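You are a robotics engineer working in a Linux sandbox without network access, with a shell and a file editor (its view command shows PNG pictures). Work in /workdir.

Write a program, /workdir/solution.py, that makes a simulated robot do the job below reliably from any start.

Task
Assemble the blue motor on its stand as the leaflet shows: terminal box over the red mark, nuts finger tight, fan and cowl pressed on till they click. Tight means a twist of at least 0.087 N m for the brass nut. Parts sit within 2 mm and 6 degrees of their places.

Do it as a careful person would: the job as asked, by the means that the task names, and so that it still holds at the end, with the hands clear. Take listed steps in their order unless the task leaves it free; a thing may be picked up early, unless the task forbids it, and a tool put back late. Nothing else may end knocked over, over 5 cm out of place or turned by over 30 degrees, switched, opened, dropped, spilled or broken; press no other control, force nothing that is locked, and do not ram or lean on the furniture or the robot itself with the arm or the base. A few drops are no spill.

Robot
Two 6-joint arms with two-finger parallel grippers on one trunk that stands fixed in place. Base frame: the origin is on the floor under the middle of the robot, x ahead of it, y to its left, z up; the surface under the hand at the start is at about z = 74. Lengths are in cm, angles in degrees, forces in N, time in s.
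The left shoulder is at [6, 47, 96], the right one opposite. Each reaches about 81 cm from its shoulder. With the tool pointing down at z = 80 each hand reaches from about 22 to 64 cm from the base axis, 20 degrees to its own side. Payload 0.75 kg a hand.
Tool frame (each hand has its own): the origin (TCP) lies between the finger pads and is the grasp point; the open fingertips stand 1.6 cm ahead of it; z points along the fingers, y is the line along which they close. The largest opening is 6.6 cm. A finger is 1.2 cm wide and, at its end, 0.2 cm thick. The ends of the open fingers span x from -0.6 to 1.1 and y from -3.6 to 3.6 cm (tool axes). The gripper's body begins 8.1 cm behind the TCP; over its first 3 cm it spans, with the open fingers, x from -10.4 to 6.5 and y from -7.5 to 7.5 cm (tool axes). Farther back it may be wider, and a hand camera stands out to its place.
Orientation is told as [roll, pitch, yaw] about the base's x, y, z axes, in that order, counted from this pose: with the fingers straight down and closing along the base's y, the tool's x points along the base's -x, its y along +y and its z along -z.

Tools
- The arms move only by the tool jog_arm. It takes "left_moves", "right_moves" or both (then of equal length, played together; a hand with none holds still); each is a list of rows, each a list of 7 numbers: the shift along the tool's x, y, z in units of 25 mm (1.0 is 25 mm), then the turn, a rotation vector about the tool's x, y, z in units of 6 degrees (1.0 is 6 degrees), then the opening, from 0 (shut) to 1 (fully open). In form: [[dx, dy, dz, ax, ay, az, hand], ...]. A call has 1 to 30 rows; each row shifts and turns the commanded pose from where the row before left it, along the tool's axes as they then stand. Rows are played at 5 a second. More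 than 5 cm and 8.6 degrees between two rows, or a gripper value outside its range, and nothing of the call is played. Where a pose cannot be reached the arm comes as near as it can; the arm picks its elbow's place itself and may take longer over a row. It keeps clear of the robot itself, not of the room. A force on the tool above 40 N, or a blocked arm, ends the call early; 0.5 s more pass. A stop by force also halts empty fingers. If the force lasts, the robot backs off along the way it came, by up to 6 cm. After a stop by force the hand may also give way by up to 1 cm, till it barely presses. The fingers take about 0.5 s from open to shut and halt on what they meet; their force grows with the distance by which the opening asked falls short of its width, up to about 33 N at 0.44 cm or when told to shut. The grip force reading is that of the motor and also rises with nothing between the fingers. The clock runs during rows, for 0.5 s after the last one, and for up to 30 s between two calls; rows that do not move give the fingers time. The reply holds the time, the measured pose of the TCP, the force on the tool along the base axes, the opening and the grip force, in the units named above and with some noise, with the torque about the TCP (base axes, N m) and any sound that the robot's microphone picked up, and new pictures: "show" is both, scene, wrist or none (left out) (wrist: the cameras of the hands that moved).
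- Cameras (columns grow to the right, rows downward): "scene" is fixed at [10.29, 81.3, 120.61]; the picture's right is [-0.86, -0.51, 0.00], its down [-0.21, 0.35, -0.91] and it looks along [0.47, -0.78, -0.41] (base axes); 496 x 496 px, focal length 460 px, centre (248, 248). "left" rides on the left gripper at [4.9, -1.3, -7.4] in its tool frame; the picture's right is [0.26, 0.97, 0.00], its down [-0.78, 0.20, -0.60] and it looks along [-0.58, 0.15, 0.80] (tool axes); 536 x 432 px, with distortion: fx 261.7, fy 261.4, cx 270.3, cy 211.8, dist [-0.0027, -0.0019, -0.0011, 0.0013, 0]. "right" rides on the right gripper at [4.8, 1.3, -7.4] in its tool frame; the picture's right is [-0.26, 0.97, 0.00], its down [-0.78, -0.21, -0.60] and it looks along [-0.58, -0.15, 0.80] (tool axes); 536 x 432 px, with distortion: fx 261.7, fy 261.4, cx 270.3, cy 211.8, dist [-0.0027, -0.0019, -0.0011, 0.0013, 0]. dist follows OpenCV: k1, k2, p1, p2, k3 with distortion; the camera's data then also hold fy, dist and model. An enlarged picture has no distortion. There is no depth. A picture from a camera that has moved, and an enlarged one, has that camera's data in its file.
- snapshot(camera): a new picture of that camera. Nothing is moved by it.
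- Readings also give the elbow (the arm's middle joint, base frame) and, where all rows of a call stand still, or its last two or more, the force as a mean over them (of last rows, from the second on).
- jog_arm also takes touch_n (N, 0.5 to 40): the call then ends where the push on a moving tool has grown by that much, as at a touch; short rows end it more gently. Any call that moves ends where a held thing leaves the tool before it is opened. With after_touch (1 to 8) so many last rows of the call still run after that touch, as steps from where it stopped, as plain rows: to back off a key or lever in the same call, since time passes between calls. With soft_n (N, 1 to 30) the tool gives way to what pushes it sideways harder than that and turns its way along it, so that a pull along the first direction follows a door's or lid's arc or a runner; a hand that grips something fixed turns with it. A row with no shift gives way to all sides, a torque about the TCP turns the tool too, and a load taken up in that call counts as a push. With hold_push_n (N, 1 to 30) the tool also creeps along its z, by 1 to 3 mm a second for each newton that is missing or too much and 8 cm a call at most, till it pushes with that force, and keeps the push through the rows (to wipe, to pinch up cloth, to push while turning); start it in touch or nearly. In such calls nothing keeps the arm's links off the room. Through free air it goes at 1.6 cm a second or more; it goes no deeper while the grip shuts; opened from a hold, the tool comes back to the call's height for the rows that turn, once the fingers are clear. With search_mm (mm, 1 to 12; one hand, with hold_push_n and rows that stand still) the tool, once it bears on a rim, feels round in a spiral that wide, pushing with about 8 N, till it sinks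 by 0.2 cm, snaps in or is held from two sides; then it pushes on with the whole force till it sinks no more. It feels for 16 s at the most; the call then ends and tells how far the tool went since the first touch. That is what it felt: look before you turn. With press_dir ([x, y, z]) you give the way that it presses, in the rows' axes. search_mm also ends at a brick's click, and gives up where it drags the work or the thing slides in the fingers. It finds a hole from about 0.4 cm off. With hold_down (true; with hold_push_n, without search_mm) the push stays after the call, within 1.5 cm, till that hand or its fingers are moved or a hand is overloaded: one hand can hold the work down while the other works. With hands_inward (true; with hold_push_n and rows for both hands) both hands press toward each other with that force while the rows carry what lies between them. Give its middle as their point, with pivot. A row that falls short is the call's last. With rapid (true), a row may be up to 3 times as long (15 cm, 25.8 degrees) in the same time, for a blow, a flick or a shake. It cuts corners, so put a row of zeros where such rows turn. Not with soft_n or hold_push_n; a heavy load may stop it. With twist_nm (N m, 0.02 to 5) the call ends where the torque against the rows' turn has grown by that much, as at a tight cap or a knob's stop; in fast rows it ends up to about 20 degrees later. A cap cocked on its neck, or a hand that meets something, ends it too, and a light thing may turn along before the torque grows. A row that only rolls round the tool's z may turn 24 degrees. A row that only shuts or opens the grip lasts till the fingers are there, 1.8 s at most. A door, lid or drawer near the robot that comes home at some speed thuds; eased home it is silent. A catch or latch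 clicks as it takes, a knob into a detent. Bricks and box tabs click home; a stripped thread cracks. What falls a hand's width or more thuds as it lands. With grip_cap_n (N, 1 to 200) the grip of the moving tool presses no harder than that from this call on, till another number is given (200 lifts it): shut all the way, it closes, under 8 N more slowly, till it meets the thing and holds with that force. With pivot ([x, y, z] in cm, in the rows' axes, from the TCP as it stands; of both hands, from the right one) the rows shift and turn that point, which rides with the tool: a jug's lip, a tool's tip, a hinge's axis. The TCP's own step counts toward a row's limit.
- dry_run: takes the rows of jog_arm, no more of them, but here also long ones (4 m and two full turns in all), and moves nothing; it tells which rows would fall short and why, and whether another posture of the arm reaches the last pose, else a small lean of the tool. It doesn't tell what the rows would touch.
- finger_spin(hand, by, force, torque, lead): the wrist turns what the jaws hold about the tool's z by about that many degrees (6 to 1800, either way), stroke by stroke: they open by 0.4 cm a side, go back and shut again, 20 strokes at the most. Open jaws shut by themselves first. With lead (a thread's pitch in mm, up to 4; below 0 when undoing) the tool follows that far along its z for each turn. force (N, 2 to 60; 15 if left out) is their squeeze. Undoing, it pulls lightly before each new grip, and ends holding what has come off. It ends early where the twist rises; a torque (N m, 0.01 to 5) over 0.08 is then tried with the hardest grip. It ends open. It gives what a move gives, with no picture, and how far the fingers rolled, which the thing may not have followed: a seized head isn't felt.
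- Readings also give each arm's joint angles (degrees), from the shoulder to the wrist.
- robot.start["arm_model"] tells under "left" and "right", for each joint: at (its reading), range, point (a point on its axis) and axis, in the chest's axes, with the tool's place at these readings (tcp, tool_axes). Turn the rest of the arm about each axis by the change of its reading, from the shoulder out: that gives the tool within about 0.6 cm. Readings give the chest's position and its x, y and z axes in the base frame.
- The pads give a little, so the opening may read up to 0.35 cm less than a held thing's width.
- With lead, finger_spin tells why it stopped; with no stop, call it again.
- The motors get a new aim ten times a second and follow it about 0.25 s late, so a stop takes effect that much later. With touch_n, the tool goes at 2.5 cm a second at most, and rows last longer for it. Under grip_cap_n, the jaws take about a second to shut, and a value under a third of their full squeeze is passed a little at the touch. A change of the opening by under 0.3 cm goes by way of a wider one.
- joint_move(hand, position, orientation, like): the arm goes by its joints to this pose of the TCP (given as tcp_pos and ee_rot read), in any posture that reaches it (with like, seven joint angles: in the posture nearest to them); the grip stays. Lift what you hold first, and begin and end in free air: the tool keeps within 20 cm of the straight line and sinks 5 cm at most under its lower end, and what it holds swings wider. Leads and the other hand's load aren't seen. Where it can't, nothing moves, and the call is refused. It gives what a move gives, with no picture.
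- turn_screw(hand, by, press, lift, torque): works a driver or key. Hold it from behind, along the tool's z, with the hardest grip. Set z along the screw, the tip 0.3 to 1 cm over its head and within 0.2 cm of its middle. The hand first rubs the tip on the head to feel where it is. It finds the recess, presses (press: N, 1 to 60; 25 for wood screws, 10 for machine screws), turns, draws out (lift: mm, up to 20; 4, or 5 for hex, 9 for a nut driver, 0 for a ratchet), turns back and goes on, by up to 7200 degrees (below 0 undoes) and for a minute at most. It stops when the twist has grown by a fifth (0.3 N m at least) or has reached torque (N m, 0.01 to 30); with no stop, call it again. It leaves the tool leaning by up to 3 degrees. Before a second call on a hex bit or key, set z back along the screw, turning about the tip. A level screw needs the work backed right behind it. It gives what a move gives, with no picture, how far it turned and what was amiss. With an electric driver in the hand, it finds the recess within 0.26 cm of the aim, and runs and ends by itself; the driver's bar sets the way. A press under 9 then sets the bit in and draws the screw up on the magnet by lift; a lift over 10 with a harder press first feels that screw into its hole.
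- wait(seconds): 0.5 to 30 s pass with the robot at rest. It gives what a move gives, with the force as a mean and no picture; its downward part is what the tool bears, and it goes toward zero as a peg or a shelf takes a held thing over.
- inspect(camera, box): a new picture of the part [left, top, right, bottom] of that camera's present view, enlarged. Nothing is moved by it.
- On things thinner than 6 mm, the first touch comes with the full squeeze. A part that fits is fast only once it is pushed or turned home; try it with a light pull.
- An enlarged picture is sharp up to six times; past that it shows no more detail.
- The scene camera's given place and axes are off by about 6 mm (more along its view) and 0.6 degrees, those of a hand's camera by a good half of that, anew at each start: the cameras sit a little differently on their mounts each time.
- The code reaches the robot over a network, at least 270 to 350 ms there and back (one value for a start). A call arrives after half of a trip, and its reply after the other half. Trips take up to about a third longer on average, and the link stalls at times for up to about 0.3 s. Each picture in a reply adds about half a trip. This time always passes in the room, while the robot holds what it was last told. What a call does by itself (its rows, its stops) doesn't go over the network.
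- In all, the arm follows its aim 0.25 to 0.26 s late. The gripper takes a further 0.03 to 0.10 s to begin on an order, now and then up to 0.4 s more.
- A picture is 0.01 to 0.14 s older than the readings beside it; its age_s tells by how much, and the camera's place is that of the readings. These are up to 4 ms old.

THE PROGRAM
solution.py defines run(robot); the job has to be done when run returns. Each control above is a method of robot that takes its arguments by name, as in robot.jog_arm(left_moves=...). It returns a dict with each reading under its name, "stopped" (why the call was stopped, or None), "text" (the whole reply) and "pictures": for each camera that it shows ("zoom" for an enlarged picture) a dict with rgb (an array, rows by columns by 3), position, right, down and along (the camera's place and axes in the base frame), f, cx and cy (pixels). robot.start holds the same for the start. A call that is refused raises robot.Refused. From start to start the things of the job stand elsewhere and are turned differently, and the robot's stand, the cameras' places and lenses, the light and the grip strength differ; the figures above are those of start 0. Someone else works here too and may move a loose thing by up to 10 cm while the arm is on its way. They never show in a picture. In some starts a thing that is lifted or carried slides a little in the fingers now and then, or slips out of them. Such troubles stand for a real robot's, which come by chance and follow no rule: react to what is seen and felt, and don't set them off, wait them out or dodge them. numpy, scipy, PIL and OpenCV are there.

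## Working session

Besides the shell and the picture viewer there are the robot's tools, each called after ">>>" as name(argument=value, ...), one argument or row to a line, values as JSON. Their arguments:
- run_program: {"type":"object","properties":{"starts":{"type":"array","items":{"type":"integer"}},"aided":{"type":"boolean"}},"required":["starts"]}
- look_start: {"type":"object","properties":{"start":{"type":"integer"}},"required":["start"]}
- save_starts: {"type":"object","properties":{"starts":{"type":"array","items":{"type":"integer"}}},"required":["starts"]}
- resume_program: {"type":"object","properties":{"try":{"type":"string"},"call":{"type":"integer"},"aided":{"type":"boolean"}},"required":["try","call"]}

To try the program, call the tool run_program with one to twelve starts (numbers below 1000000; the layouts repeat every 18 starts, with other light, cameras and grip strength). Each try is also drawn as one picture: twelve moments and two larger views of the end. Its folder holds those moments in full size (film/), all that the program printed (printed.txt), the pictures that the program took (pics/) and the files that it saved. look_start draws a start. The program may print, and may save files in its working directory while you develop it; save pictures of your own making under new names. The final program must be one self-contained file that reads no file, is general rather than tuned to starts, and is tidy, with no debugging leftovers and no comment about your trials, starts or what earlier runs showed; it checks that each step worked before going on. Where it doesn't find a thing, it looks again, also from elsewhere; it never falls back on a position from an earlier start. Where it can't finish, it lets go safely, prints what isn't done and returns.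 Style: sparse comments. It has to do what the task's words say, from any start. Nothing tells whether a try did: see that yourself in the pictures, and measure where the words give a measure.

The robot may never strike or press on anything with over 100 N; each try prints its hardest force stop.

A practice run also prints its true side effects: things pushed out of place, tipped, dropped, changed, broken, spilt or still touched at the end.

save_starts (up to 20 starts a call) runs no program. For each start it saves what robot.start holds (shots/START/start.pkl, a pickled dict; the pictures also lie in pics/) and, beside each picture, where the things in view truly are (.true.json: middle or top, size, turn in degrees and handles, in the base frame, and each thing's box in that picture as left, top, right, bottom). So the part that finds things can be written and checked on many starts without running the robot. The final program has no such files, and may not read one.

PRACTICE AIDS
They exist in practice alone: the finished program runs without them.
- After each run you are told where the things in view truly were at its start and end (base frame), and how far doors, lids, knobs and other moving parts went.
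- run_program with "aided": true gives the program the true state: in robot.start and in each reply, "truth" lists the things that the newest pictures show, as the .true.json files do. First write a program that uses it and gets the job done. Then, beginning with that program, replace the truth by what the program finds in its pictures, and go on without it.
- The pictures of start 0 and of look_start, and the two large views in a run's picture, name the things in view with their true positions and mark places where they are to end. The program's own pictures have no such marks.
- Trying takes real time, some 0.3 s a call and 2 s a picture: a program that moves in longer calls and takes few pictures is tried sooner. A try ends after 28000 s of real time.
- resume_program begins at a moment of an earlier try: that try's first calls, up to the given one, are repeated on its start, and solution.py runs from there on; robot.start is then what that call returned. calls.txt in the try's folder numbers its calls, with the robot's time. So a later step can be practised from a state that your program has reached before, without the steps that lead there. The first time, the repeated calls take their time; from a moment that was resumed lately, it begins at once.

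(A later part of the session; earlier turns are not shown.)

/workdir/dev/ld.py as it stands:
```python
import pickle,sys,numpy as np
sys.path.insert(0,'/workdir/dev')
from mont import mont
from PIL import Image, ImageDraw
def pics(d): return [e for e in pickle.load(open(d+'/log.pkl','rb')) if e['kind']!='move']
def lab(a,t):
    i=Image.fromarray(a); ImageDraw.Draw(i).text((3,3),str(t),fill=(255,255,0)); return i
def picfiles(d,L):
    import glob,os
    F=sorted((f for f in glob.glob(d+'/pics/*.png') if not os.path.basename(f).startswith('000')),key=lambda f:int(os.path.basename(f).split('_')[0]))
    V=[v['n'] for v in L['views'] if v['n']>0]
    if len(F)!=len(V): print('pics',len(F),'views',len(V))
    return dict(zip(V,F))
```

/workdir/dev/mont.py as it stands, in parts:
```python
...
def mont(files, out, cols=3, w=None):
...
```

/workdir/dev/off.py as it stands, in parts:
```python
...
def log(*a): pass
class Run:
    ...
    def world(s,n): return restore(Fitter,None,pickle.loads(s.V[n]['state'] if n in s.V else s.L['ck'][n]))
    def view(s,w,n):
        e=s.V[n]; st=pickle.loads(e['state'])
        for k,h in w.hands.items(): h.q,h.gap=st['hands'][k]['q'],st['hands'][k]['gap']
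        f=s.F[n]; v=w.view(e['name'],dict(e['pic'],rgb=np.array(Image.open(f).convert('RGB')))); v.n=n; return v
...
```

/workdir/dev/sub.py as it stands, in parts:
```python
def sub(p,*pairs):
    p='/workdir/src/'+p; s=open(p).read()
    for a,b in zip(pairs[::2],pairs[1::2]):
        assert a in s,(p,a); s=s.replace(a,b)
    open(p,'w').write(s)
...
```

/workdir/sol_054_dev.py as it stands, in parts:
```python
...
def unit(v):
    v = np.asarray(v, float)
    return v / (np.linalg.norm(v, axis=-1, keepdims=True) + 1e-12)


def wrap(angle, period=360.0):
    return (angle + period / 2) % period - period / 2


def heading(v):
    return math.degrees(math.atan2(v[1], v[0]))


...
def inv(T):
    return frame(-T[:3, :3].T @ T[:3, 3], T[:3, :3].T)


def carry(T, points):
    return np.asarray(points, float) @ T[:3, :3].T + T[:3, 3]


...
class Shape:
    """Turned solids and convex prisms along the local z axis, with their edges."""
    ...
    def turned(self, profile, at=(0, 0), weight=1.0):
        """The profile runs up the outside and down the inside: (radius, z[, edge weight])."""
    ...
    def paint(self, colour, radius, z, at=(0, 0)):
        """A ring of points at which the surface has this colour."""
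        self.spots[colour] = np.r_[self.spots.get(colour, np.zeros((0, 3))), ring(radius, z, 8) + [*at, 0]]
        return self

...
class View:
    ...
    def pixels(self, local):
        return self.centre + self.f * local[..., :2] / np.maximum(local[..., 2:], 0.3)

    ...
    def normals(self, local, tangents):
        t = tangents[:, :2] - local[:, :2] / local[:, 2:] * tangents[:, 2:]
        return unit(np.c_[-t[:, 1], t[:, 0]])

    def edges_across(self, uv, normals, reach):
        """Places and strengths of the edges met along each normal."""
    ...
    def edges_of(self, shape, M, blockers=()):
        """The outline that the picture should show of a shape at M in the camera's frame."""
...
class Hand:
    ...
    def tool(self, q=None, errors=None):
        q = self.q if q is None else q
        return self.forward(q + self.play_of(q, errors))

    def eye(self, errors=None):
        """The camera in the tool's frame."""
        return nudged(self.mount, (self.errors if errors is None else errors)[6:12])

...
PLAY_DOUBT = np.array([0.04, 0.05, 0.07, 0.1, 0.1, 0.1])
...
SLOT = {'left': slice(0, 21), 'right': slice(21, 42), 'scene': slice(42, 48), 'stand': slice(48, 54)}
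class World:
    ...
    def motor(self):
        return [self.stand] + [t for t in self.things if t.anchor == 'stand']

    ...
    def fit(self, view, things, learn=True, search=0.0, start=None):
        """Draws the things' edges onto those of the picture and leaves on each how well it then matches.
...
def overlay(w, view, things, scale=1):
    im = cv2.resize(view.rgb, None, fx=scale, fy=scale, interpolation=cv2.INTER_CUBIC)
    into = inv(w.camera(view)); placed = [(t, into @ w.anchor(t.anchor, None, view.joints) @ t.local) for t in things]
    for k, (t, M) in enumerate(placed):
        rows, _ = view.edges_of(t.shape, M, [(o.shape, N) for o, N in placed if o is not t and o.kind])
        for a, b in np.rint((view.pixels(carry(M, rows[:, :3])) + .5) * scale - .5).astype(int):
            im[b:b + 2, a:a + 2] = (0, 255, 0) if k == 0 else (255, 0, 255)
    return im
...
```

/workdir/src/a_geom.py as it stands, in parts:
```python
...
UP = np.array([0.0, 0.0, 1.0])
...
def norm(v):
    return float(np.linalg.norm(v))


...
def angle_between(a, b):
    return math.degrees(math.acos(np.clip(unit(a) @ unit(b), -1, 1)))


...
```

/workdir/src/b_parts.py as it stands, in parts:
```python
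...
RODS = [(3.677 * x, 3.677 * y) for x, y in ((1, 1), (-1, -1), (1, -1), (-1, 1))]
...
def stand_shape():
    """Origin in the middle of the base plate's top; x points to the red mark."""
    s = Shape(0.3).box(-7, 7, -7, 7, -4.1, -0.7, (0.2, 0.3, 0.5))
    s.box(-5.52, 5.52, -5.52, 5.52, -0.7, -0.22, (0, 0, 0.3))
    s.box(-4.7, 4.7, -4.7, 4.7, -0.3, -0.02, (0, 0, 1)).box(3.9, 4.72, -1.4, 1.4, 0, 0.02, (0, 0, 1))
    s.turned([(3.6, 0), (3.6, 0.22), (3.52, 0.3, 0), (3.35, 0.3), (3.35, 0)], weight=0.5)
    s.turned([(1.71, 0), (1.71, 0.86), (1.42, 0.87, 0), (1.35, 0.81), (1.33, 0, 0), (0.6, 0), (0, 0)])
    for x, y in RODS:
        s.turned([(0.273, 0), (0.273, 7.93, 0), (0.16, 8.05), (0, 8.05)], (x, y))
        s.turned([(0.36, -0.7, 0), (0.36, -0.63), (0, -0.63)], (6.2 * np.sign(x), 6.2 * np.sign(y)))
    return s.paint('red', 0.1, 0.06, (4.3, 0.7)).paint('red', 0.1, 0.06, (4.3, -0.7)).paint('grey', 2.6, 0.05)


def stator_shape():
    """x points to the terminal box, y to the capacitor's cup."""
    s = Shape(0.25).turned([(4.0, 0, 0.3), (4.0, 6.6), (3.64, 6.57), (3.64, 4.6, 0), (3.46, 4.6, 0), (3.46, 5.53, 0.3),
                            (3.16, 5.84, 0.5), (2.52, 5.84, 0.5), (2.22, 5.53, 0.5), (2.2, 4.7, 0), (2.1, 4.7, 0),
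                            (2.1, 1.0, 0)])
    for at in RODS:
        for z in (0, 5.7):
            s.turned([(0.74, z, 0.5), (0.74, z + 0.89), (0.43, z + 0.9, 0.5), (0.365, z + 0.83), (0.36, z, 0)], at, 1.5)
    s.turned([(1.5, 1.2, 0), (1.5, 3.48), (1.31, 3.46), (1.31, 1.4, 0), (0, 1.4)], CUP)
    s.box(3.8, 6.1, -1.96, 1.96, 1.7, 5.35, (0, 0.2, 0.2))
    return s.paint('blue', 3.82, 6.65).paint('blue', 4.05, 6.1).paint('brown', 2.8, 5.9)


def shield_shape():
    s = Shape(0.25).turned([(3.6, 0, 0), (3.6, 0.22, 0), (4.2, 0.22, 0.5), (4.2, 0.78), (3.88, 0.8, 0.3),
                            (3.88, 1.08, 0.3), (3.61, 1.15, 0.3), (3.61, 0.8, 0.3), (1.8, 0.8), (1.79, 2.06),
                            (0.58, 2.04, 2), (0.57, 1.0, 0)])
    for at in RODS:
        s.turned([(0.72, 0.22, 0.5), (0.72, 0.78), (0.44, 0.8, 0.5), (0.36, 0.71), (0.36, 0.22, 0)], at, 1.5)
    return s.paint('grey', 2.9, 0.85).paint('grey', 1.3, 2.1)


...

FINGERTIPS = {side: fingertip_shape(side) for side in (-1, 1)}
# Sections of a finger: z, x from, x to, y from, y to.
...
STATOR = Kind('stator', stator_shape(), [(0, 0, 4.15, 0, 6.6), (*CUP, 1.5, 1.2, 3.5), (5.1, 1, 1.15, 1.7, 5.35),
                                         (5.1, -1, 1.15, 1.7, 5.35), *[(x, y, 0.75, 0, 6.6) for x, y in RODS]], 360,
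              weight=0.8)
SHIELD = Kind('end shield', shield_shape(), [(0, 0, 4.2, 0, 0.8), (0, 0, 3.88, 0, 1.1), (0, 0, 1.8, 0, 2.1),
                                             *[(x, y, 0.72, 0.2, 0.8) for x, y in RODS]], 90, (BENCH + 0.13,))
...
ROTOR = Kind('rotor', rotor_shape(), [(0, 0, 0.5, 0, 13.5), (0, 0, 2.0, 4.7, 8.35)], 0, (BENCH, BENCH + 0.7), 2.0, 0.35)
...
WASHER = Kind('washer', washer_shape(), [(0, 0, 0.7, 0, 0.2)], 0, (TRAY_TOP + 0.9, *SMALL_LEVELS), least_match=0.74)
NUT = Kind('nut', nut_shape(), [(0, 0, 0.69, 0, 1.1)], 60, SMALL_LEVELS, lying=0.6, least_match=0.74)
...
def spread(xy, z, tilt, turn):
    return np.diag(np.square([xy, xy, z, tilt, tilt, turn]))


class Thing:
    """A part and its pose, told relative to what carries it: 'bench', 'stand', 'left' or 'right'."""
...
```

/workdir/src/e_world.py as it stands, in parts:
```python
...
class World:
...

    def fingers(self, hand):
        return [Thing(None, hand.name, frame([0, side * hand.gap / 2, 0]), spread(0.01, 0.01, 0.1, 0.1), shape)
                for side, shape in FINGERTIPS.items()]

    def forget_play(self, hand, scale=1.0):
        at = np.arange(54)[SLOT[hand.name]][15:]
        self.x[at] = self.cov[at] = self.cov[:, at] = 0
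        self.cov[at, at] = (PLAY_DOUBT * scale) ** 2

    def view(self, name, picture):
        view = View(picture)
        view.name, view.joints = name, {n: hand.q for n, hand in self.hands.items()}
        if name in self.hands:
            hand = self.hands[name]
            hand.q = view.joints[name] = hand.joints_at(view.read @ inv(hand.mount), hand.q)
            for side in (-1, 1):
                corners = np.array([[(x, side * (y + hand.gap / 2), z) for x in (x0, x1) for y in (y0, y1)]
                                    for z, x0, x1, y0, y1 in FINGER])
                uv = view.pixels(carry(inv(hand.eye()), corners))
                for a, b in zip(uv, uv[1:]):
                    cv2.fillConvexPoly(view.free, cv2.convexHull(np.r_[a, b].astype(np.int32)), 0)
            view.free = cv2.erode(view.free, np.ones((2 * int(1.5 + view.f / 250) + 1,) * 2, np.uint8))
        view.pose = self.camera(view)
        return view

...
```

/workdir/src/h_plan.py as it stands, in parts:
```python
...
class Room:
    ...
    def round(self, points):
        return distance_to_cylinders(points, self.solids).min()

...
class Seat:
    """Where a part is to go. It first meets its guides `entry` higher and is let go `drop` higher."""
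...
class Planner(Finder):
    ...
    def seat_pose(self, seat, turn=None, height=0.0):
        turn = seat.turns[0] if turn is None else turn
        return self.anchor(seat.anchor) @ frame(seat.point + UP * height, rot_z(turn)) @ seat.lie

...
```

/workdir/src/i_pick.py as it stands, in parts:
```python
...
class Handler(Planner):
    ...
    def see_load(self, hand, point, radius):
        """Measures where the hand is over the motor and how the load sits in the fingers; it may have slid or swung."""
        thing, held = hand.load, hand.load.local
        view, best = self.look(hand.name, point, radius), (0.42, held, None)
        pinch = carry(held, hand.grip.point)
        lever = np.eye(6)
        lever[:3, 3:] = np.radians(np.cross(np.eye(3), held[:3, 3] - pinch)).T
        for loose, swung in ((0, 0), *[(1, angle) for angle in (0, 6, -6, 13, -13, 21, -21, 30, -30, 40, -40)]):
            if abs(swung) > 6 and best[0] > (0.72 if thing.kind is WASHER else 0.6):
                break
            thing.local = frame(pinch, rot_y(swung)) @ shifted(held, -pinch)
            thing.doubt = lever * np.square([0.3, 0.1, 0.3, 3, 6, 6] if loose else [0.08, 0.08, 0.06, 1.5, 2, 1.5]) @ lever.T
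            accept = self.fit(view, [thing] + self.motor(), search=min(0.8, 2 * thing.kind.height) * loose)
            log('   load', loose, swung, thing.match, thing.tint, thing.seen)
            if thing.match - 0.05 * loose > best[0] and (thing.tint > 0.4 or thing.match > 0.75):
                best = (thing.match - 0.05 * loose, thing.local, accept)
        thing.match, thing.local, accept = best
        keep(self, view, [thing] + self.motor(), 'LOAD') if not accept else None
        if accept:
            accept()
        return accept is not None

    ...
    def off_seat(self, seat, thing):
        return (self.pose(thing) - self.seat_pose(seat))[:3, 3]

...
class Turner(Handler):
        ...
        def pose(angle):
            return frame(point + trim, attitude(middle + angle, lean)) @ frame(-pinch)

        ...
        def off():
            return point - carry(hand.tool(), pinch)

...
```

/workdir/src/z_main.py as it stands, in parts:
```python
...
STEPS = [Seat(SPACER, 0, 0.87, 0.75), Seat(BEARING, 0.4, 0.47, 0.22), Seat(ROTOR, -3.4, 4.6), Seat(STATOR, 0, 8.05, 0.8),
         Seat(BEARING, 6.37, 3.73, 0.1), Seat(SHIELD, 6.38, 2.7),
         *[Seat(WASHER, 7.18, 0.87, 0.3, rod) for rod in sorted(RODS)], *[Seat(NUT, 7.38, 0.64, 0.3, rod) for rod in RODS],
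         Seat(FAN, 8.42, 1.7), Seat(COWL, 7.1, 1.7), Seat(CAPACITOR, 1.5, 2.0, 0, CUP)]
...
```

View /tmp/a.png

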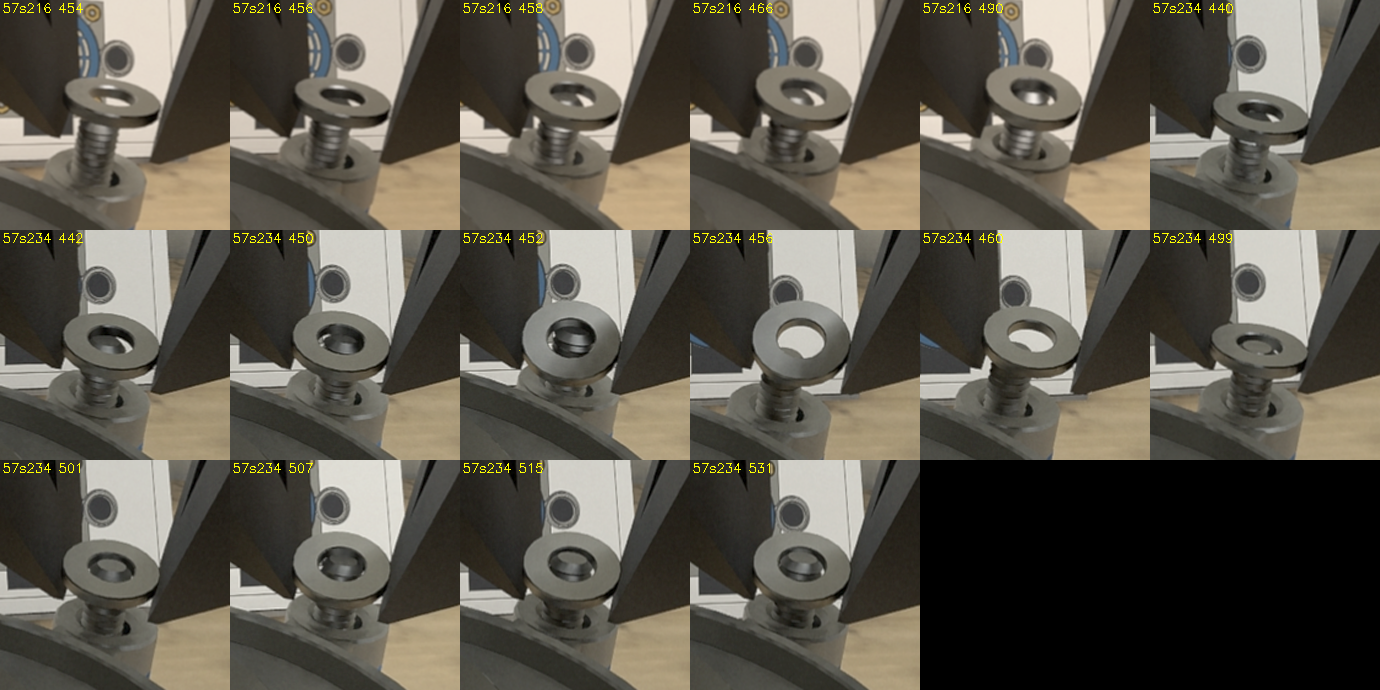

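```bash
cd /workdir; cat > dev/t85.py <<'E'
exec(open('/workdir/dev/off.py').read())
ims=[]
for r,n in (('057_start216',454),('057_start234',440)):
    R=Run(r); w=R.world(n); v=R.view(w,n); h=w.hands[v.name]; t=h.load
    t.doubt=spread(.08,.06,2,2); T=[t]+w.motor(); w.fit(v,T)(); print([(o.kind.name,round(o.match,2),round(o.seen,2)) for o in T if o.seen>.03],w.off_seat(STEPS[7],t), h.errors)
    print([ (o.kind.name,o.local[:3,3],heading(o.local[:,0])) for o in T if o.kind in (SHIELD,STATOR)])
    v.rgb=(255*(v.rgb/255.)**.7).astype(np.uint8)
    im=overlay(w,v,T,2); ims.append(Image.fromarray(im[:560,200:900][::-1,::-1]))
mont(ims,'/tmp/a.png',2,700)
E
python dev/t85.py
```

```text
[('washer', 0.85, np.float64(0.74)), ('rotor', 0.58, np.float64(0.08)), ('end shield', 0.59, np.float64(0.19))] [ 0.02 -0.06  0.93] [ 0.31  0.19 -0.28 -1.06  0.36  1.08 -0.16  0.04  0.32  0.09 -0.24 -0.26  0.17  0.49 -0.31 -0.04  0.07  0.02 -0.08 -0.1   0.07]
[('stator', array([0., 0., 0.]), 0.0), ('end shield', array([0.  , 0.  , 6.38]), -90.00000000000001)]
[('washer', 0.9, np.float64(0.7)), ('end shield', 0.55, np.float64(0.19)), ('rotor', 0.56, np.float64(0.09))] [-0.06 -0.02  0.69] [ 0.23  0.33 -0.58 -1.01  0.38  1.06 -0.12  0.26  0.14 -0.23  0.07  0.13  0.02  0.34  0.09 -0.04  0.05  0.04 -0.02 -0.04 -0.02]
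[('stator', array([0., 0., 0.]), 0.0), ('end shield', array([0.  , 0.  , 6.38]), -90.00000000000001)]
```

View /tmp/a.png

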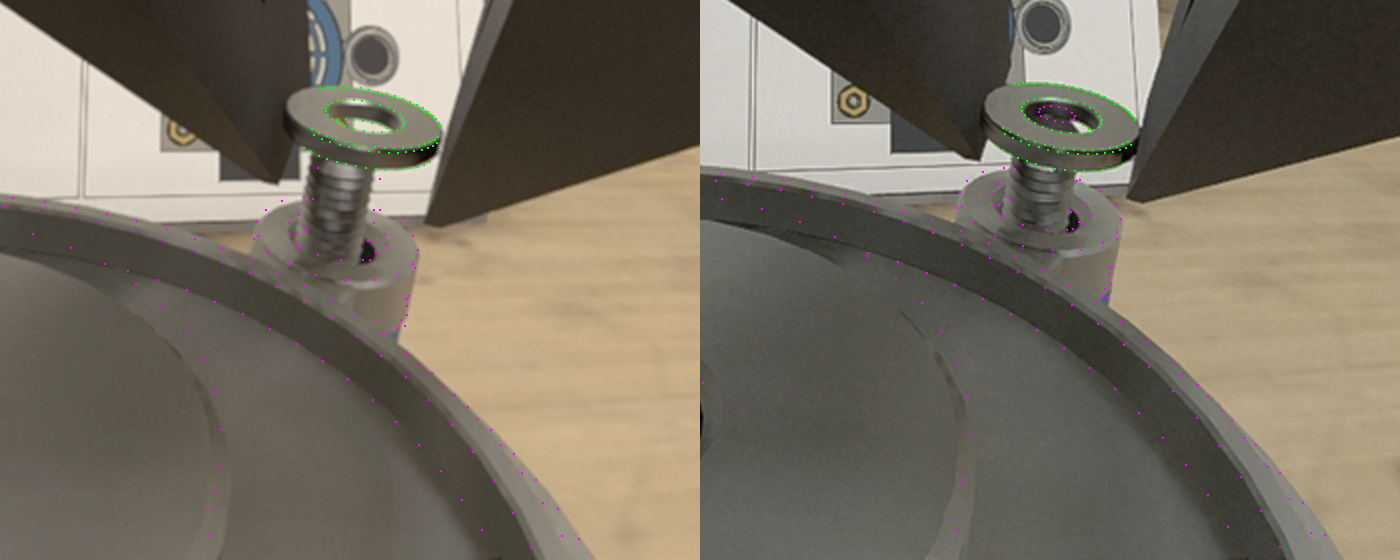

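```bash
cd /workdir; sed -n '/def outline/,$p' src/a_geom.py | head -24; cat > dev/t86.py <<'E'
"""collect views of the shield on the stand"""
import os,re; os.environ['OMP_NUM_THREADS']=os.environ['OPENBLAS_NUM_THREADS']='1'
exec(open('/workdir/dev/off.py').read())
out=[]
for d in sorted(glob.glob('/workdir/runs/05[457]*')):
    name=os.path.basename(d); R=Run(name); on=False; ns=[]
    for l in open(d+'/log.txt'):
        if 'CK step 6 ' in l: on=True
        if 'CK step 10 ' in l: on=False
        if on and (m:=re.match(r'(\d+) +fit \w+ washer.*end sh',l)) and int(m[1]) not in ns: ns.append(int(m[1]))
    for n in ns:
        w=R.world(n); h=w.hands[R.V[n]['name']]
        if not h.load: continue
        seat=min(range(6,10),key=lambda k:norm(w.off_seat(STEPS[k],h.load))); off=w.off_seat(STEPS[seat],h.load)
        if norm(off[:2])>1.5: continue
        c=(h.tool()@h.eye())[:3,3]-w.seat_pose(STEPS[seat])[:3,3]
        out.append((name,n,seat,off[2],90-angle_between(c,UP)))
pickle.dump(out,open('/tmp/shv.pkl','wb')); print(len(out),np.histogram([o[4] for o in out],range(10,80,10)))
E
python dev/t86.py
```

```text
    def outline(self, eye):
        """Edge samples that the eye sees, as rows: point, tangent, outward direction, weight, edge number."""
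        rows = [self.creases]
        f = self.flanks
        towards = eye[:2] - f[:, :2]
        cos = (f[:, 2] + f[:, 4] * (eye[2] - f[:, 3])) / (np.linalg.norm(towards, axis=1) + 1e-9)
        keep = np.abs(cos) < 0.9
        f, towards, cos = f[keep], towards[keep], cos[keep]
        for side in (-1, 1):
            a = np.arctan2(towards[:, 1], towards[:, 0]) + side * np.arccos(cos)
            out = np.c_[np.cos(a), np.sin(a), 0 * a]
            rows.append(np.c_[f[:, [0, 1, 3]] + out * f[:, 2:3], unit(out * f[:, 4:5] + UP), out, f[:, 5:7]])
        rows = np.concatenate(rows)
        return rows[~self.hides(rows[:, :3] + 0.02 * rows[:, 6:9] + 0.003 * UP, eye)]

    def hides(self, points, eye):
        """Which points have this shape between them and the eye."""
        d = eye - points
        d[np.abs(d) < 1e-7] = 1e-7
        x, y, r0, z0, r1, z1 = self.skins.T
        px, py, pz = points[:, 0:1] - x, points[:, 1:2] - y, points[:, 2:3] - z0
        dx, dy, dz = d[:, 0:1], d[:, 1:2], d[:, 2:3]
        flat = np.abs(z1 - z0) < 1e-6
        t = -pz / dz
1322 (array([  2,  88,  87, 235, 262, 602]), array([10, 20, 30, 40, 50, 60, 70]))
```

```bash
cd /workdir; cat > dev/t87.py <<'E'
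exec(open('/workdir/dev/off.py').read())
V=pickle.load(open('/tmp/shv.pkl','rb')); ims=[]
for lo,hi,k in ((25,36,3),(42,52,9)):
    r,n,seat,z,el=[o for o in V if lo<o[4]<hi and o[3]>2.3][k]
    R=Run(r); w=R.world(n); v=R.view(w,n); h=w.hands[v.name]; t=h.load
    t.doubt=spread(.08,.06,2,2); T=[t]+w.motor(); w.fit(v,T)(); print(r,n,z,el,[(o.kind.name,round(o.match,2)) for o in T if o.seen>.03])
    v.rgb=(255*(v.rgb/255.)**.7).astype(np.uint8)
    im=overlay(w,v,T,1); ims.append(Image.fromarray(im[::-1,::-1]))
mont(ims,'/tmp/a.png',2,ims[0].width); print(ims[0].size)
E
python dev/t87.py
```

```text
057_start216 501 2.735494860207936 35.71138699710323 [('washer', 0.55), ('rotor', 0.84), ('end shield', 0.61)]
055_start160 385 2.640210198366475 51.91087239096857 [('washer', 0.9), ('stator', 0.57), ('end shield', 0.65)]
(536, 434)
```

View /tmp/a.png

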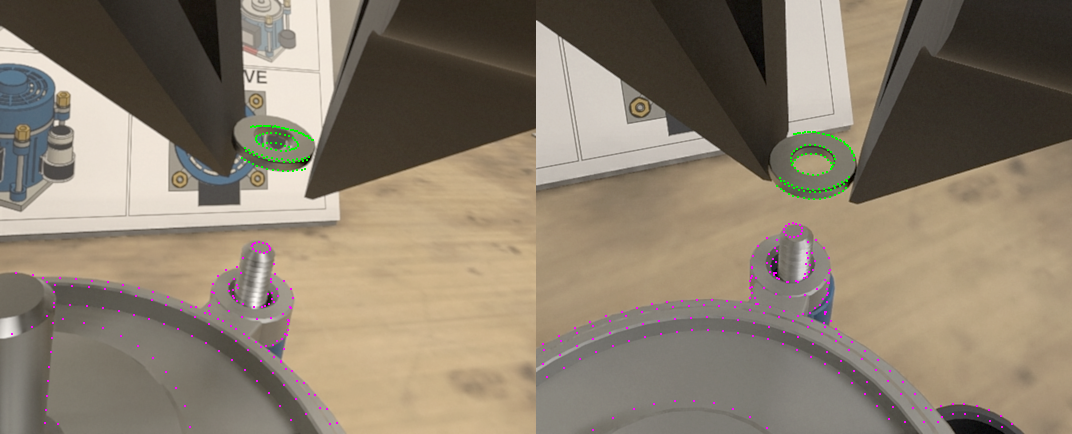

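```bash
cd /workdir; cat > dev/t88.py <<'E'
"""bundle adjustment of the shield's rings"""
import os; os.environ['OMP_NUM_THREADS']=os.environ['OPENBLAS_NUM_THREADS']='1'
exec(open('/workdir/dev/off.py').read())
V=pickle.load(open('/tmp/shv.pkl','rb')); rng=np.random.default_rng(1); sel=[]
for lo,hi,k in ((0,36,22),(36,50,22),(50,90,16)):
    c=[o for o in V if lo<o[4]<hi and o[3]>1.5]; sel+=[c[i][:2] for i in rng.permutation(len(c))[:k]]
import re
for d in sorted(glob.glob('/workdir/runs/05[457]*'))[::2]:
    if '209' in d: continue
    m=re.findall(r'(\d+) SITS end shield 0 0\.[5-9]',open(d+'/log.txt').read())
    if m: sel.append((os.path.basename(d),int(m[-1])))
S=[];last=None
for r,n in sorted(sel):
    if '209' in r: continue
    if r!=last: R=Run(r); last=r
    w=R.world(n); v=R.view(w,n); S.append((w,v))
P=dict(a=[4.2,.78],b=[3.88,.8],c=[3.88,1.08],c2=[3.83,1.15],d=[3.61,1.15],e=[3.61,.8],f=[1.8,.8],g=[1.79,2.0],g2=[1.74,2.06],h=[.58,2.06],l0=[.72,.22],l1=[.72,.78],l2=[.44,.8],l3=[.36,.71],r1=[.273,7.93],r2=[.16,8.05],t1=[.4,13.38],t2=[.3,13.5])
def build():
    p={k:tuple(v) for k,v in P.items()}
    s=Shape(0.15).turned([(3.6,0,0),(3.6,.22,0),(p['a'][0],.22,0),p['a'],p['b'],p['c'],p['c2'],p['d'],p['e'],p['f'],p['g'],p['g2'],p['h'],(.57,1.0,0)])
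    for at in RODS: s.turned([p['l0'],p['l1'],p['l2'],p['l3'],(.36,.22,0)],at,1.5)
    r=Shape(.04)
    for at in RODS: r.turned([(p['r1'][0],7.2,0),p['r1'],p['r2'],(0,p['r2'][1])],at)
    t=Shape(.08).turned([(.4,11.9,0),p['t1'],p['t2'],(0,p['t2'][1])])
    return s,r,t
keys=list(P)
for it in range(7):
    s,r,t=build(); N=2*len(keys); H=np.eye(N)*30; b=np.zeros(N); sup={k:[0,0] for k in keys}
    for w,v in S:
        h=w.hands[v.name]; sh=[o for o in w.motor() if o.kind is SHIELD][0]; ro=[o for o in w.motor() if o.kind is ROTOR][0]
        sh.shape,ro.shape=s,t; rods=Thing(None,'stand',np.eye(4),None,r); sh.doubt=spread(.01,.001,.01,.5); ro.doubt=spread(.01,.001,.01,.01)
        at=np.arange(54)[SLOT[h.name]][15:]; w.cov[at,at]+=(PLAY_DOUBT*6)**2
        T=[sh,rods,ro]+([h.load] if h.load else []); 
        if h.load: h.load.doubt=spread(.05,.05,2,2)
        w.fit(v,T)(); placed=[(o,inv(v.pose)@w.pose(o)) for o in T]; Js=[];rs=[];ws=[]
        for o,M in placed[:3]:
            rows,_=v.edges_of(o.shape,M,[(q.shape,Q) for q,Q in placed if q is not o])
            if not len(rows): continue
            local=carry(M,rows[:,:3]); nn=v.normals(local,rows[:,3:6]@M[:3,:3].T); sc=v.f/local[:,2]; sg=np.hypot(1.5,(.03 if it<3 else .012)*sc)
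            off,st=v.edges_across(v.pixels(local),nn,int(2.3*sg.mean())+1); pull=st*np.exp(-.5*(off/sg[:,None])**2); tot=pull.sum(1)+1e-9
            g=np.c_[nn,-(nn*local[:,:2]).sum(1)/local[:,2]]*sc[:,None]; J=np.zeros((len(rows),N+7)); J[:,N:N+6]=np.c_[g,np.cross(local,g)]; gl=g@M[:3,:3]
            if o is sh: J[:,-1]=np.cross(rows[:,:3],gl)[:,2]
            for i,row in enumerate(rows):
                L=o.shape.labels[int(row[10])]; k=[k for k in keys if L[0]=='ring' and np.allclose(P[k],L[1:])]
                if L[0]=='flank' and o is rods and L[2]<7.5: k=['r1']
                if not k: continue
                k=k[0]; c=np.array(min(RODS,key=lambda a:norm(row[:2]-a))) if k[0] in 'lr' else np.zeros(2)
                J[i,2*keys.index(k)]=gl[i,:2]@unit(row[:2]-c); J[i,2*keys.index(k)+1]=gl[i,2]; sup[k][0]+=min(2*pull[i].max(),1); sup[k][1]+=1
            Js.append(J); rs.append((pull*off).sum(1)/tot); ws.append(tot/(tot+.25)/(3*sg**2))
        J,rr,ww=map(np.concatenate,(Js,rs,ws)); A=J.T@(J*ww[:,None]); c=J.T@(ww*rr); K=A[:N,N:]@np.linalg.inv(A[N:,N:]+np.eye(7)*10)
        H+=A[:N,:N]-K@A[N:,:N]; b+=c[:N]-K@c[N:]
    i=2*keys.index('r2')+1; H[i,i]+=1e9
    d=np.linalg.solve(H,b)*1.3
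    for i,k in enumerate(keys): P[k]=list(np.array(P[k])+np.clip(d[2*i:2*i+2],-.03,.03))
    if it in (0,3,6): print(it,' '.join('%s %.3f/%.3f(%.2f)'%(k,*P[k],sup[k][0]/max(sup[k][1],1)) for k in keys),flush=True)
print('shield turn',np.array([wrap(4*heading([o for o in w.motor() if o.kind is SHIELD][0].local[:,0]))/4 for w,v in S]).round(1))
pickle.dump(P,open('/tmp/P.pkl','wb'))
E
time python dev/t88.py
```

```text
0 a 4.230/0.800(0.77) b 3.872/0.830(0.68) c 3.890/1.110(0.67) c2 3.844/1.165(0.61) d 3.625/1.180(0.92) e 3.629/0.829(0.86) f 1.806/0.830(0.68) g 1.768/2.002(0.50) g2 1.751/2.030(0.53) h 0.583/2.056(0.87) l0 0.737/0.250(0.66) l1 0.721/0.810(0.73) l2 0.433/0.830(0.85) l3 0.371/0.740(0.81) r1 0.268/7.960(0.62) r2 0.190/8.050(0.48) t1 0.395/13.407(0.68) t2 0.308/13.513(0.70)
3 a 4.250/0.810(0.79) b 3.876/0.888(0.70) c 3.905/1.136(0.68) c2 3.904/1.132(0.66) d 3.634/1.206(0.93) e 3.651/0.827(0.84) f 1.821/0.866(0.66) g 1.746/1.998(0.64) g2 1.746/1.998(0.64) h 0.603/2.027(0.90) l0 0.743/0.285(0.68) l1 0.723/0.815(0.72) l2 0.438/0.852(0.85) l3 0.394/0.793(0.79) r1 0.266/8.000(0.59) r2 0.204/8.050(0.61) t1 0.393/13.450(0.67) t2 0.296/13.556(0.71)
6 a 4.254/0.798(0.79) b 3.875/0.885(0.69) c 3.912/1.131(0.69) c2 3.912/1.130(0.69) d 3.638/1.197(0.93) e 3.652/0.822(0.84) f 1.825/0.858(0.66) g 1.747/1.993(0.64) g2 1.746/1.989(0.65) h 0.618/2.009(0.95) l0 0.744/0.279(0.68) l1 0.726/0.806(0.73) l2 0.440/0.846(0.86) l3 0.436/0.845(0.85) r1 0.276/7.978(0.60) r2 0.203/8.050(0.62) t1 0.395/13.452(0.67) t2 0.298/13.554(0.71)
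shield turn [-0.1 -0.5  0.1  0.8  0.  -0.6 -0.2  0.2  0.6 -0.2 -0.4  0.8  0.9  0.5 -0.2  0.8  0.3  0.3  0.8  0.  -0.7  1.1 -0.3 -0.3  0.   0.6  0.4 -0.9  0.3  0.2 -0.3  0.7  0.6  0.9 -1.1 -0.8 -0.7  0.2  0.1
  0.5  0.4 -1.4 -0.2 -0.2 -0.  -0.   0.6  0.7  0.2 -0.1 -0.1 -0.1 -0.3 -0.1  0.3  0.3 -0.1 -0.7 -0.3 -0.6 -0.7 -0.6 -0.9 -0.2 -0.2 -0.5]
real	2m0.367s
user	1m59.577s
sys	0m0.700s
```

```bash
cd /workdir; cp -r src /tmp/src_057; python - <<'E'
exec(open('/workdir/dev/sub.py').read())
sub('b_parts.py','''    s = Shape(0.25).turned([(3.6, 0, 0), (3.6, 0.22, 0), (4.2, 0.22, 0.5), (4.2, 0.78), (3.88, 0.8, 0.3),
                            (3.88, 1.08, 0.3), (3.61, 1.15, 0.3), (3.61, 0.8, 0.3), (1.8, 0.8), (1.79, 2.06),
                            (0.58, 2.04, 2), (0.57, 1.0, 0)])
    for at in RODS:
        s.turned([(0.72, 0.22, 0.5), (0.72, 0.78), (0.44, 0.8, 0.5), (0.36, 0.71), (0.36, 0.22, 0)], at, 1.5)
    return s.paint('grey', 2.9, 0.85).paint('grey', 1.3, 2.1)''',
'''    s = Shape(0.25).turned([(3.6, 0, 0), (3.6, 0.22, 0), (4.24, 0.22, 0.5), (4.25, 0.775), (3.89, 0.84, 0.3),
                            (3.91, 1.11, 0.3), (3.64, 1.17, 0.6), (3.65, 0.8, 0.5), (1.82, 0.83), (1.75, 1.97),
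                            (0.61, 1.98, 2), (0.57, 1.0, 0)])
    for at in RODS:
        s.turned([(0.745, 0.25, 0.5), (0.73, 0.785), (0.44, 0.82), (0.37, 0.74, 0.5), (0.37, 0.22, 0)], at, 1.5)
    return s.paint('grey', 2.9, 0.87).paint('grey', 1.3, 2.05)''',
'''s.turned([(0.273, 0), (0.273, 7.93, 0), (0.16, 8.05), (0, 8.05)], (x, y))''','''s.turned([(0.273, 0), (0.273, 7.95, 0), (0.2, 8.025), (0, 8.025)], (x, y))''',
'''def stator_shape():''','''def rod_ends_shape():
    s = Shape(0.04)
    for at in RODS:
        s.turned([(0.273, 7.2, 0), (0.273, 7.95, 0.3), (0.2, 8.025, 0.5), (0, 8.025)], at, 1.5)
    return s


def stator_shape():''',
'''FINGERTIPS = {side''','''ROD_ENDS = rod_ends_shape()
FINGERTIPS = {side''')
sub('e_world.py','''    def fingers(self, hand):''','''    def guides(self):
        """The motor for close views. The parts round the rods have some play, so the rods' own ends are drawn in full."""
        if not any(t.kind is SHIELD for t in self.motor()):
            return self.motor()
        for thing in self.motor():
            if thing.kind in (STATOR, SHIELD):
                thing.doubt = spread(0.004, 0, 0, 0.3)
        return self.motor() + [Thing(None, 'stand', np.eye(4), shape=ROD_ENDS)]

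    def fingers(self, hand):''',
'''    def view(self, name, picture):''','''    def loosen_play(self, hand):
        at = np.arange(54)[SLOT[hand.name]][15:]
        self.cov[at, at] += (PLAY_DOUBT * LOOSE) ** 2

    def view(self, name, picture):''')
sub('i_pick.py','accept = self.fit(view, [thing] + self.motor(), search','accept = self.fit(view, [thing] + self.guides(), search')
sub('z_main.py','Seat(WASHER, 7.18, 0.87, 0.3, rod)','Seat(WASHER, 7.2, 0.83, 0.3, rod)','Seat(NUT, 7.38, 0.64, 0.3, rod)','Seat(NUT, 7.4, 0.62, 0.3, rod)')
E
cat > dev/t89.py <<'E'
"""replay washer approach + threading sequences"""
import os,re; os.environ['OMP_NUM_THREADS']=os.environ['OPENBLAS_NUM_THREADS']='1'
exec(open('/workdir/dev/off.py').read())
def keep(*a): pass
LOOSE=float(sys.argv[1]); FIRST=float(sys.argv[2]); out=[]
for d in sorted(glob.glob('/workdir/runs/05[47]*')):
    if '209' in d: continue
    R=Run(os.path.basename(d)); seq=[]; seqs=[]
    for l in open(d+'/log.txt'):
        if ' bring ' in l or 'SITS' in l or 'TROUBLE' in l:
            if any(s[1] is not None for s in seq): seqs.append(seq)
            seq=[]
        elif m:=re.match(r'(\d+) +fit \w+ washer.*end sh',l): seq.append([int(m[1]),None])
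        elif (m:=re.match(r'(\d+)    thread \[(.*?)\] (\S+)',l)) and seq and seq[-1][0]==int(m[1]): seq[-1][1]=np.array(m[2].split(),float)
    for k,seq in enumerate(seqs):
        w=R.world(seq[0][0]); h=w.hands[R.V[seq[0][0]]['name']]; lean=angle_between(h.tool()[:3,2],-UP)
        if lean<6 and (k+len(out))%2: continue
        w.forget_play(h,FIRST); rows=[]
        seat=min(STEPS[6:10],key=lambda q:norm(w.off_seat(q,h.load)))
        for n,old in seq[:13]:
            v=R.view(w,n); w.look=lambda *a:v; w.loosen_play(h); w.see_load(h,None,None)
            T=h.tool(); y=unit(T[:3,1]*[1,1,0]); u=np.cross(y,UP); u*=np.sign(u@((T@h.eye())[:3,3]-T[:3,3])); off=w.off_seat(seat,h.load)
            if old is not None: rows.append((n,off@u,off@y,off[2],np.degrees(w.pose(h.load)[:3,2]@u),old@u,old@y,old[2],lean,[o.match for o in w.motor() if o.kind is SHIELD][0]))
        if rows: out.append((d[-12:],np.array(rows)))
pickle.dump(out,open('/tmp/rep_%s_%s.pkl'%tuple(sys.argv[1:3]),'wb'))
E
cat > dev/t90.py <<'E'
import pickle,sys,numpy as np
np.set_printoptions(precision=3,suppress=True)
for f in sys.argv[1:]:
    O=pickle.load(open('/tmp/rep_%s.pkl'%f,'rb')); F=np.array([s[-1] for n,s in O if s[-1,7]<.53 and abs(s[-1,4])<4])
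    print(f,'shield',np.mean([s[0,9] for n,s in O]).round(2))
    for lo,hi in((0,6),(6,22),(22,50)):
        k=(F[:,8]>=lo)&(F[:,8]<hi); print('  L',lo,k.sum(),'new',F[k,1:4].mean(0),F[k,1:3].std(0),'old',F[k,5:8].mean(0),F[k,5:7].std(0))
    for n,s in O:
        k=np.nonzero(np.abs(s[:,4]-s[0,4])>3.5)[0]
        if len(k): print('   ',n[-3:],int(s[k[0],0]),'L%d'%s[0,8],*['(%d,%d,%d t%d)'%(*(100*r[1:4]),r[4]) for r in s[k[0]-1:k[0]+1]],'old (%d,%d,%d)'%tuple(100*s[k[0],5:8]))
E
time (python dev/t89.py 0 1 & python dev/t89.py 0.5 2; wait); python dev/t90.py 0_1 0.5_2
```

```text
0_1 shield 0.73
  L 0 24 new [-0.007  0.007  0.4  ] [0.042 0.023] old [-0.008  0.009  0.427] [0.045 0.026]
  L 6 29 new [-0.011  0.005  0.411] [0.047 0.024] old [-0.018 -0.004  0.41 ] [0.039 0.032]
  L 22 7 new [-0.1    0.013  0.45 ] [0.067 0.021] old [-0.061 -0.01   0.459] [0.063 0.037]
    109 388 L3 (34,0,87 t2) (-6,1,145 t5) old (-9,0,141)
    111 419 L15 (10,1,74 t1) (2,5,69 t3) old (-1,1,72)
    116 438 L9 (-3,3,88 t1) (5,0,60 t18) old (7,0,61)
    118 424 L11 (-1,2,85 t0) (-1,0,47 t11) old (2,-2,56)
    126 408 L23 (-7,-1,80 t-1) (-6,3,46 t9) old (-3,3,50)
    126 519 L39 (1,4,74 t0) (-3,3,57 t23) old (42,3,-38)
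    127 377 L3 (2,-2,52 t2) (0,-1,43 t4) old (-4,-2,44)
    144 591 L39 (-17,-4,60 t1) (-20,-5,55 t5) old (-2,-2,60)
    201 489 L3 (0,-2,86 t4) (-7,0,83 t6) old (-7,1,90)
    208 343 L23 (3,5,69 t1) (5,0,36 t3) old (2,-5,32)
    208 380 L43 (-5,-2,81 t-1) (-6,-2,78 t-3) old (-5,-3,81)
    208 463 L28 (-2,-6,82 t-1) (2,-8,66 t27) old (4,-8,69)
    216 423 L28 (-3,-1,63 t2) (-10,1,56 t3) old (-6,1,57)
    216 458 L38 (6,-8,74 t-1) (1,-10,68 t4) old (-4,-4,62)
    234 442 L38 (10,-8,74 t0) (-5,-6,61 t11) old (-11,-2,56)
    234 501 L38 (-12,-1,62 t0) (-13,1,57 t12) old (-18,4,61)
0.5_2 shield 0.74
  L 0 22 new [-0.014  0.01   0.388] [0.039 0.02 ] old [-0.007  0.007  0.42 ] [0.046 0.026]
  L 6 29 new [-0.022  0.009  0.405] [0.072 0.027] old [-0.018 -0.005  0.41 ] [0.039 0.032]
  L 22 7 new [-0.122  0.023  0.442] [0.079 0.012] old [-0.061 -0.01   0.459] [0.063 0.037]
    109 388 L3 (35,0,85 t2) (-4,1,140 t5) old (-9,0,141)
    111 419 L15 (8,5,73 t2) (1,4,67 t4) old (-1,1,72)
    116 438 L9 (-8,4,79 t2) (-1,0,52 t18) old (7,0,61)
    118 424 L11 (-1,2,86 t0) (0,0,47 t11) old (2,-2,56)
    126 408 L23 (-6,0,79 t-1) (-5,2,48 t9) old (-3,3,50)
    126 519 L39 (0,5,73 t0) (-4,4,57 t23) old (42,3,-38)
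    127 377 L3 (2,-1,52 t2) (2,-1,41 t4) old (-4,-2,44)
    144 591 L39 (-17,-4,61 t1) (-20,-6,57 t5) old (-2,-2,60)
    201 489 L3 (0,-2,84 t4) (-6,-2,82 t6) old (-7,1,90)
    203 436 L1 (6,-1,55 t3) (5,1,53 t3) old (4,0,56)
    208 343 L23 (2,5,70 t1) (3,2,37 t3) old (2,-5,32)
    208 380 L43 (-7,0,80 t-1) (-8,1,77 t-3) old (-5,-3,81)
    208 463 L28 (-5,-5,81 t-1) (0,-6,64 t27) old (4,-8,69)
    216 423 L28 (-6,0,62 t2) (-13,0,56 t3) old (-6,1,57)
    216 458 L38 (9,-11,72 t-1) (4,-13,67 t4) old (-4,-4,62)
    234 442 L38 (12,-9,74 t0) (-3,-6,62 t10) old (-11,-2,56)
    234 501 L38 (-8,-1,62 t0) (-9,1,57 t12) old (-18,4,61)
real	8m53.607s
user	17m25.843s
sys	0m2.432s
```

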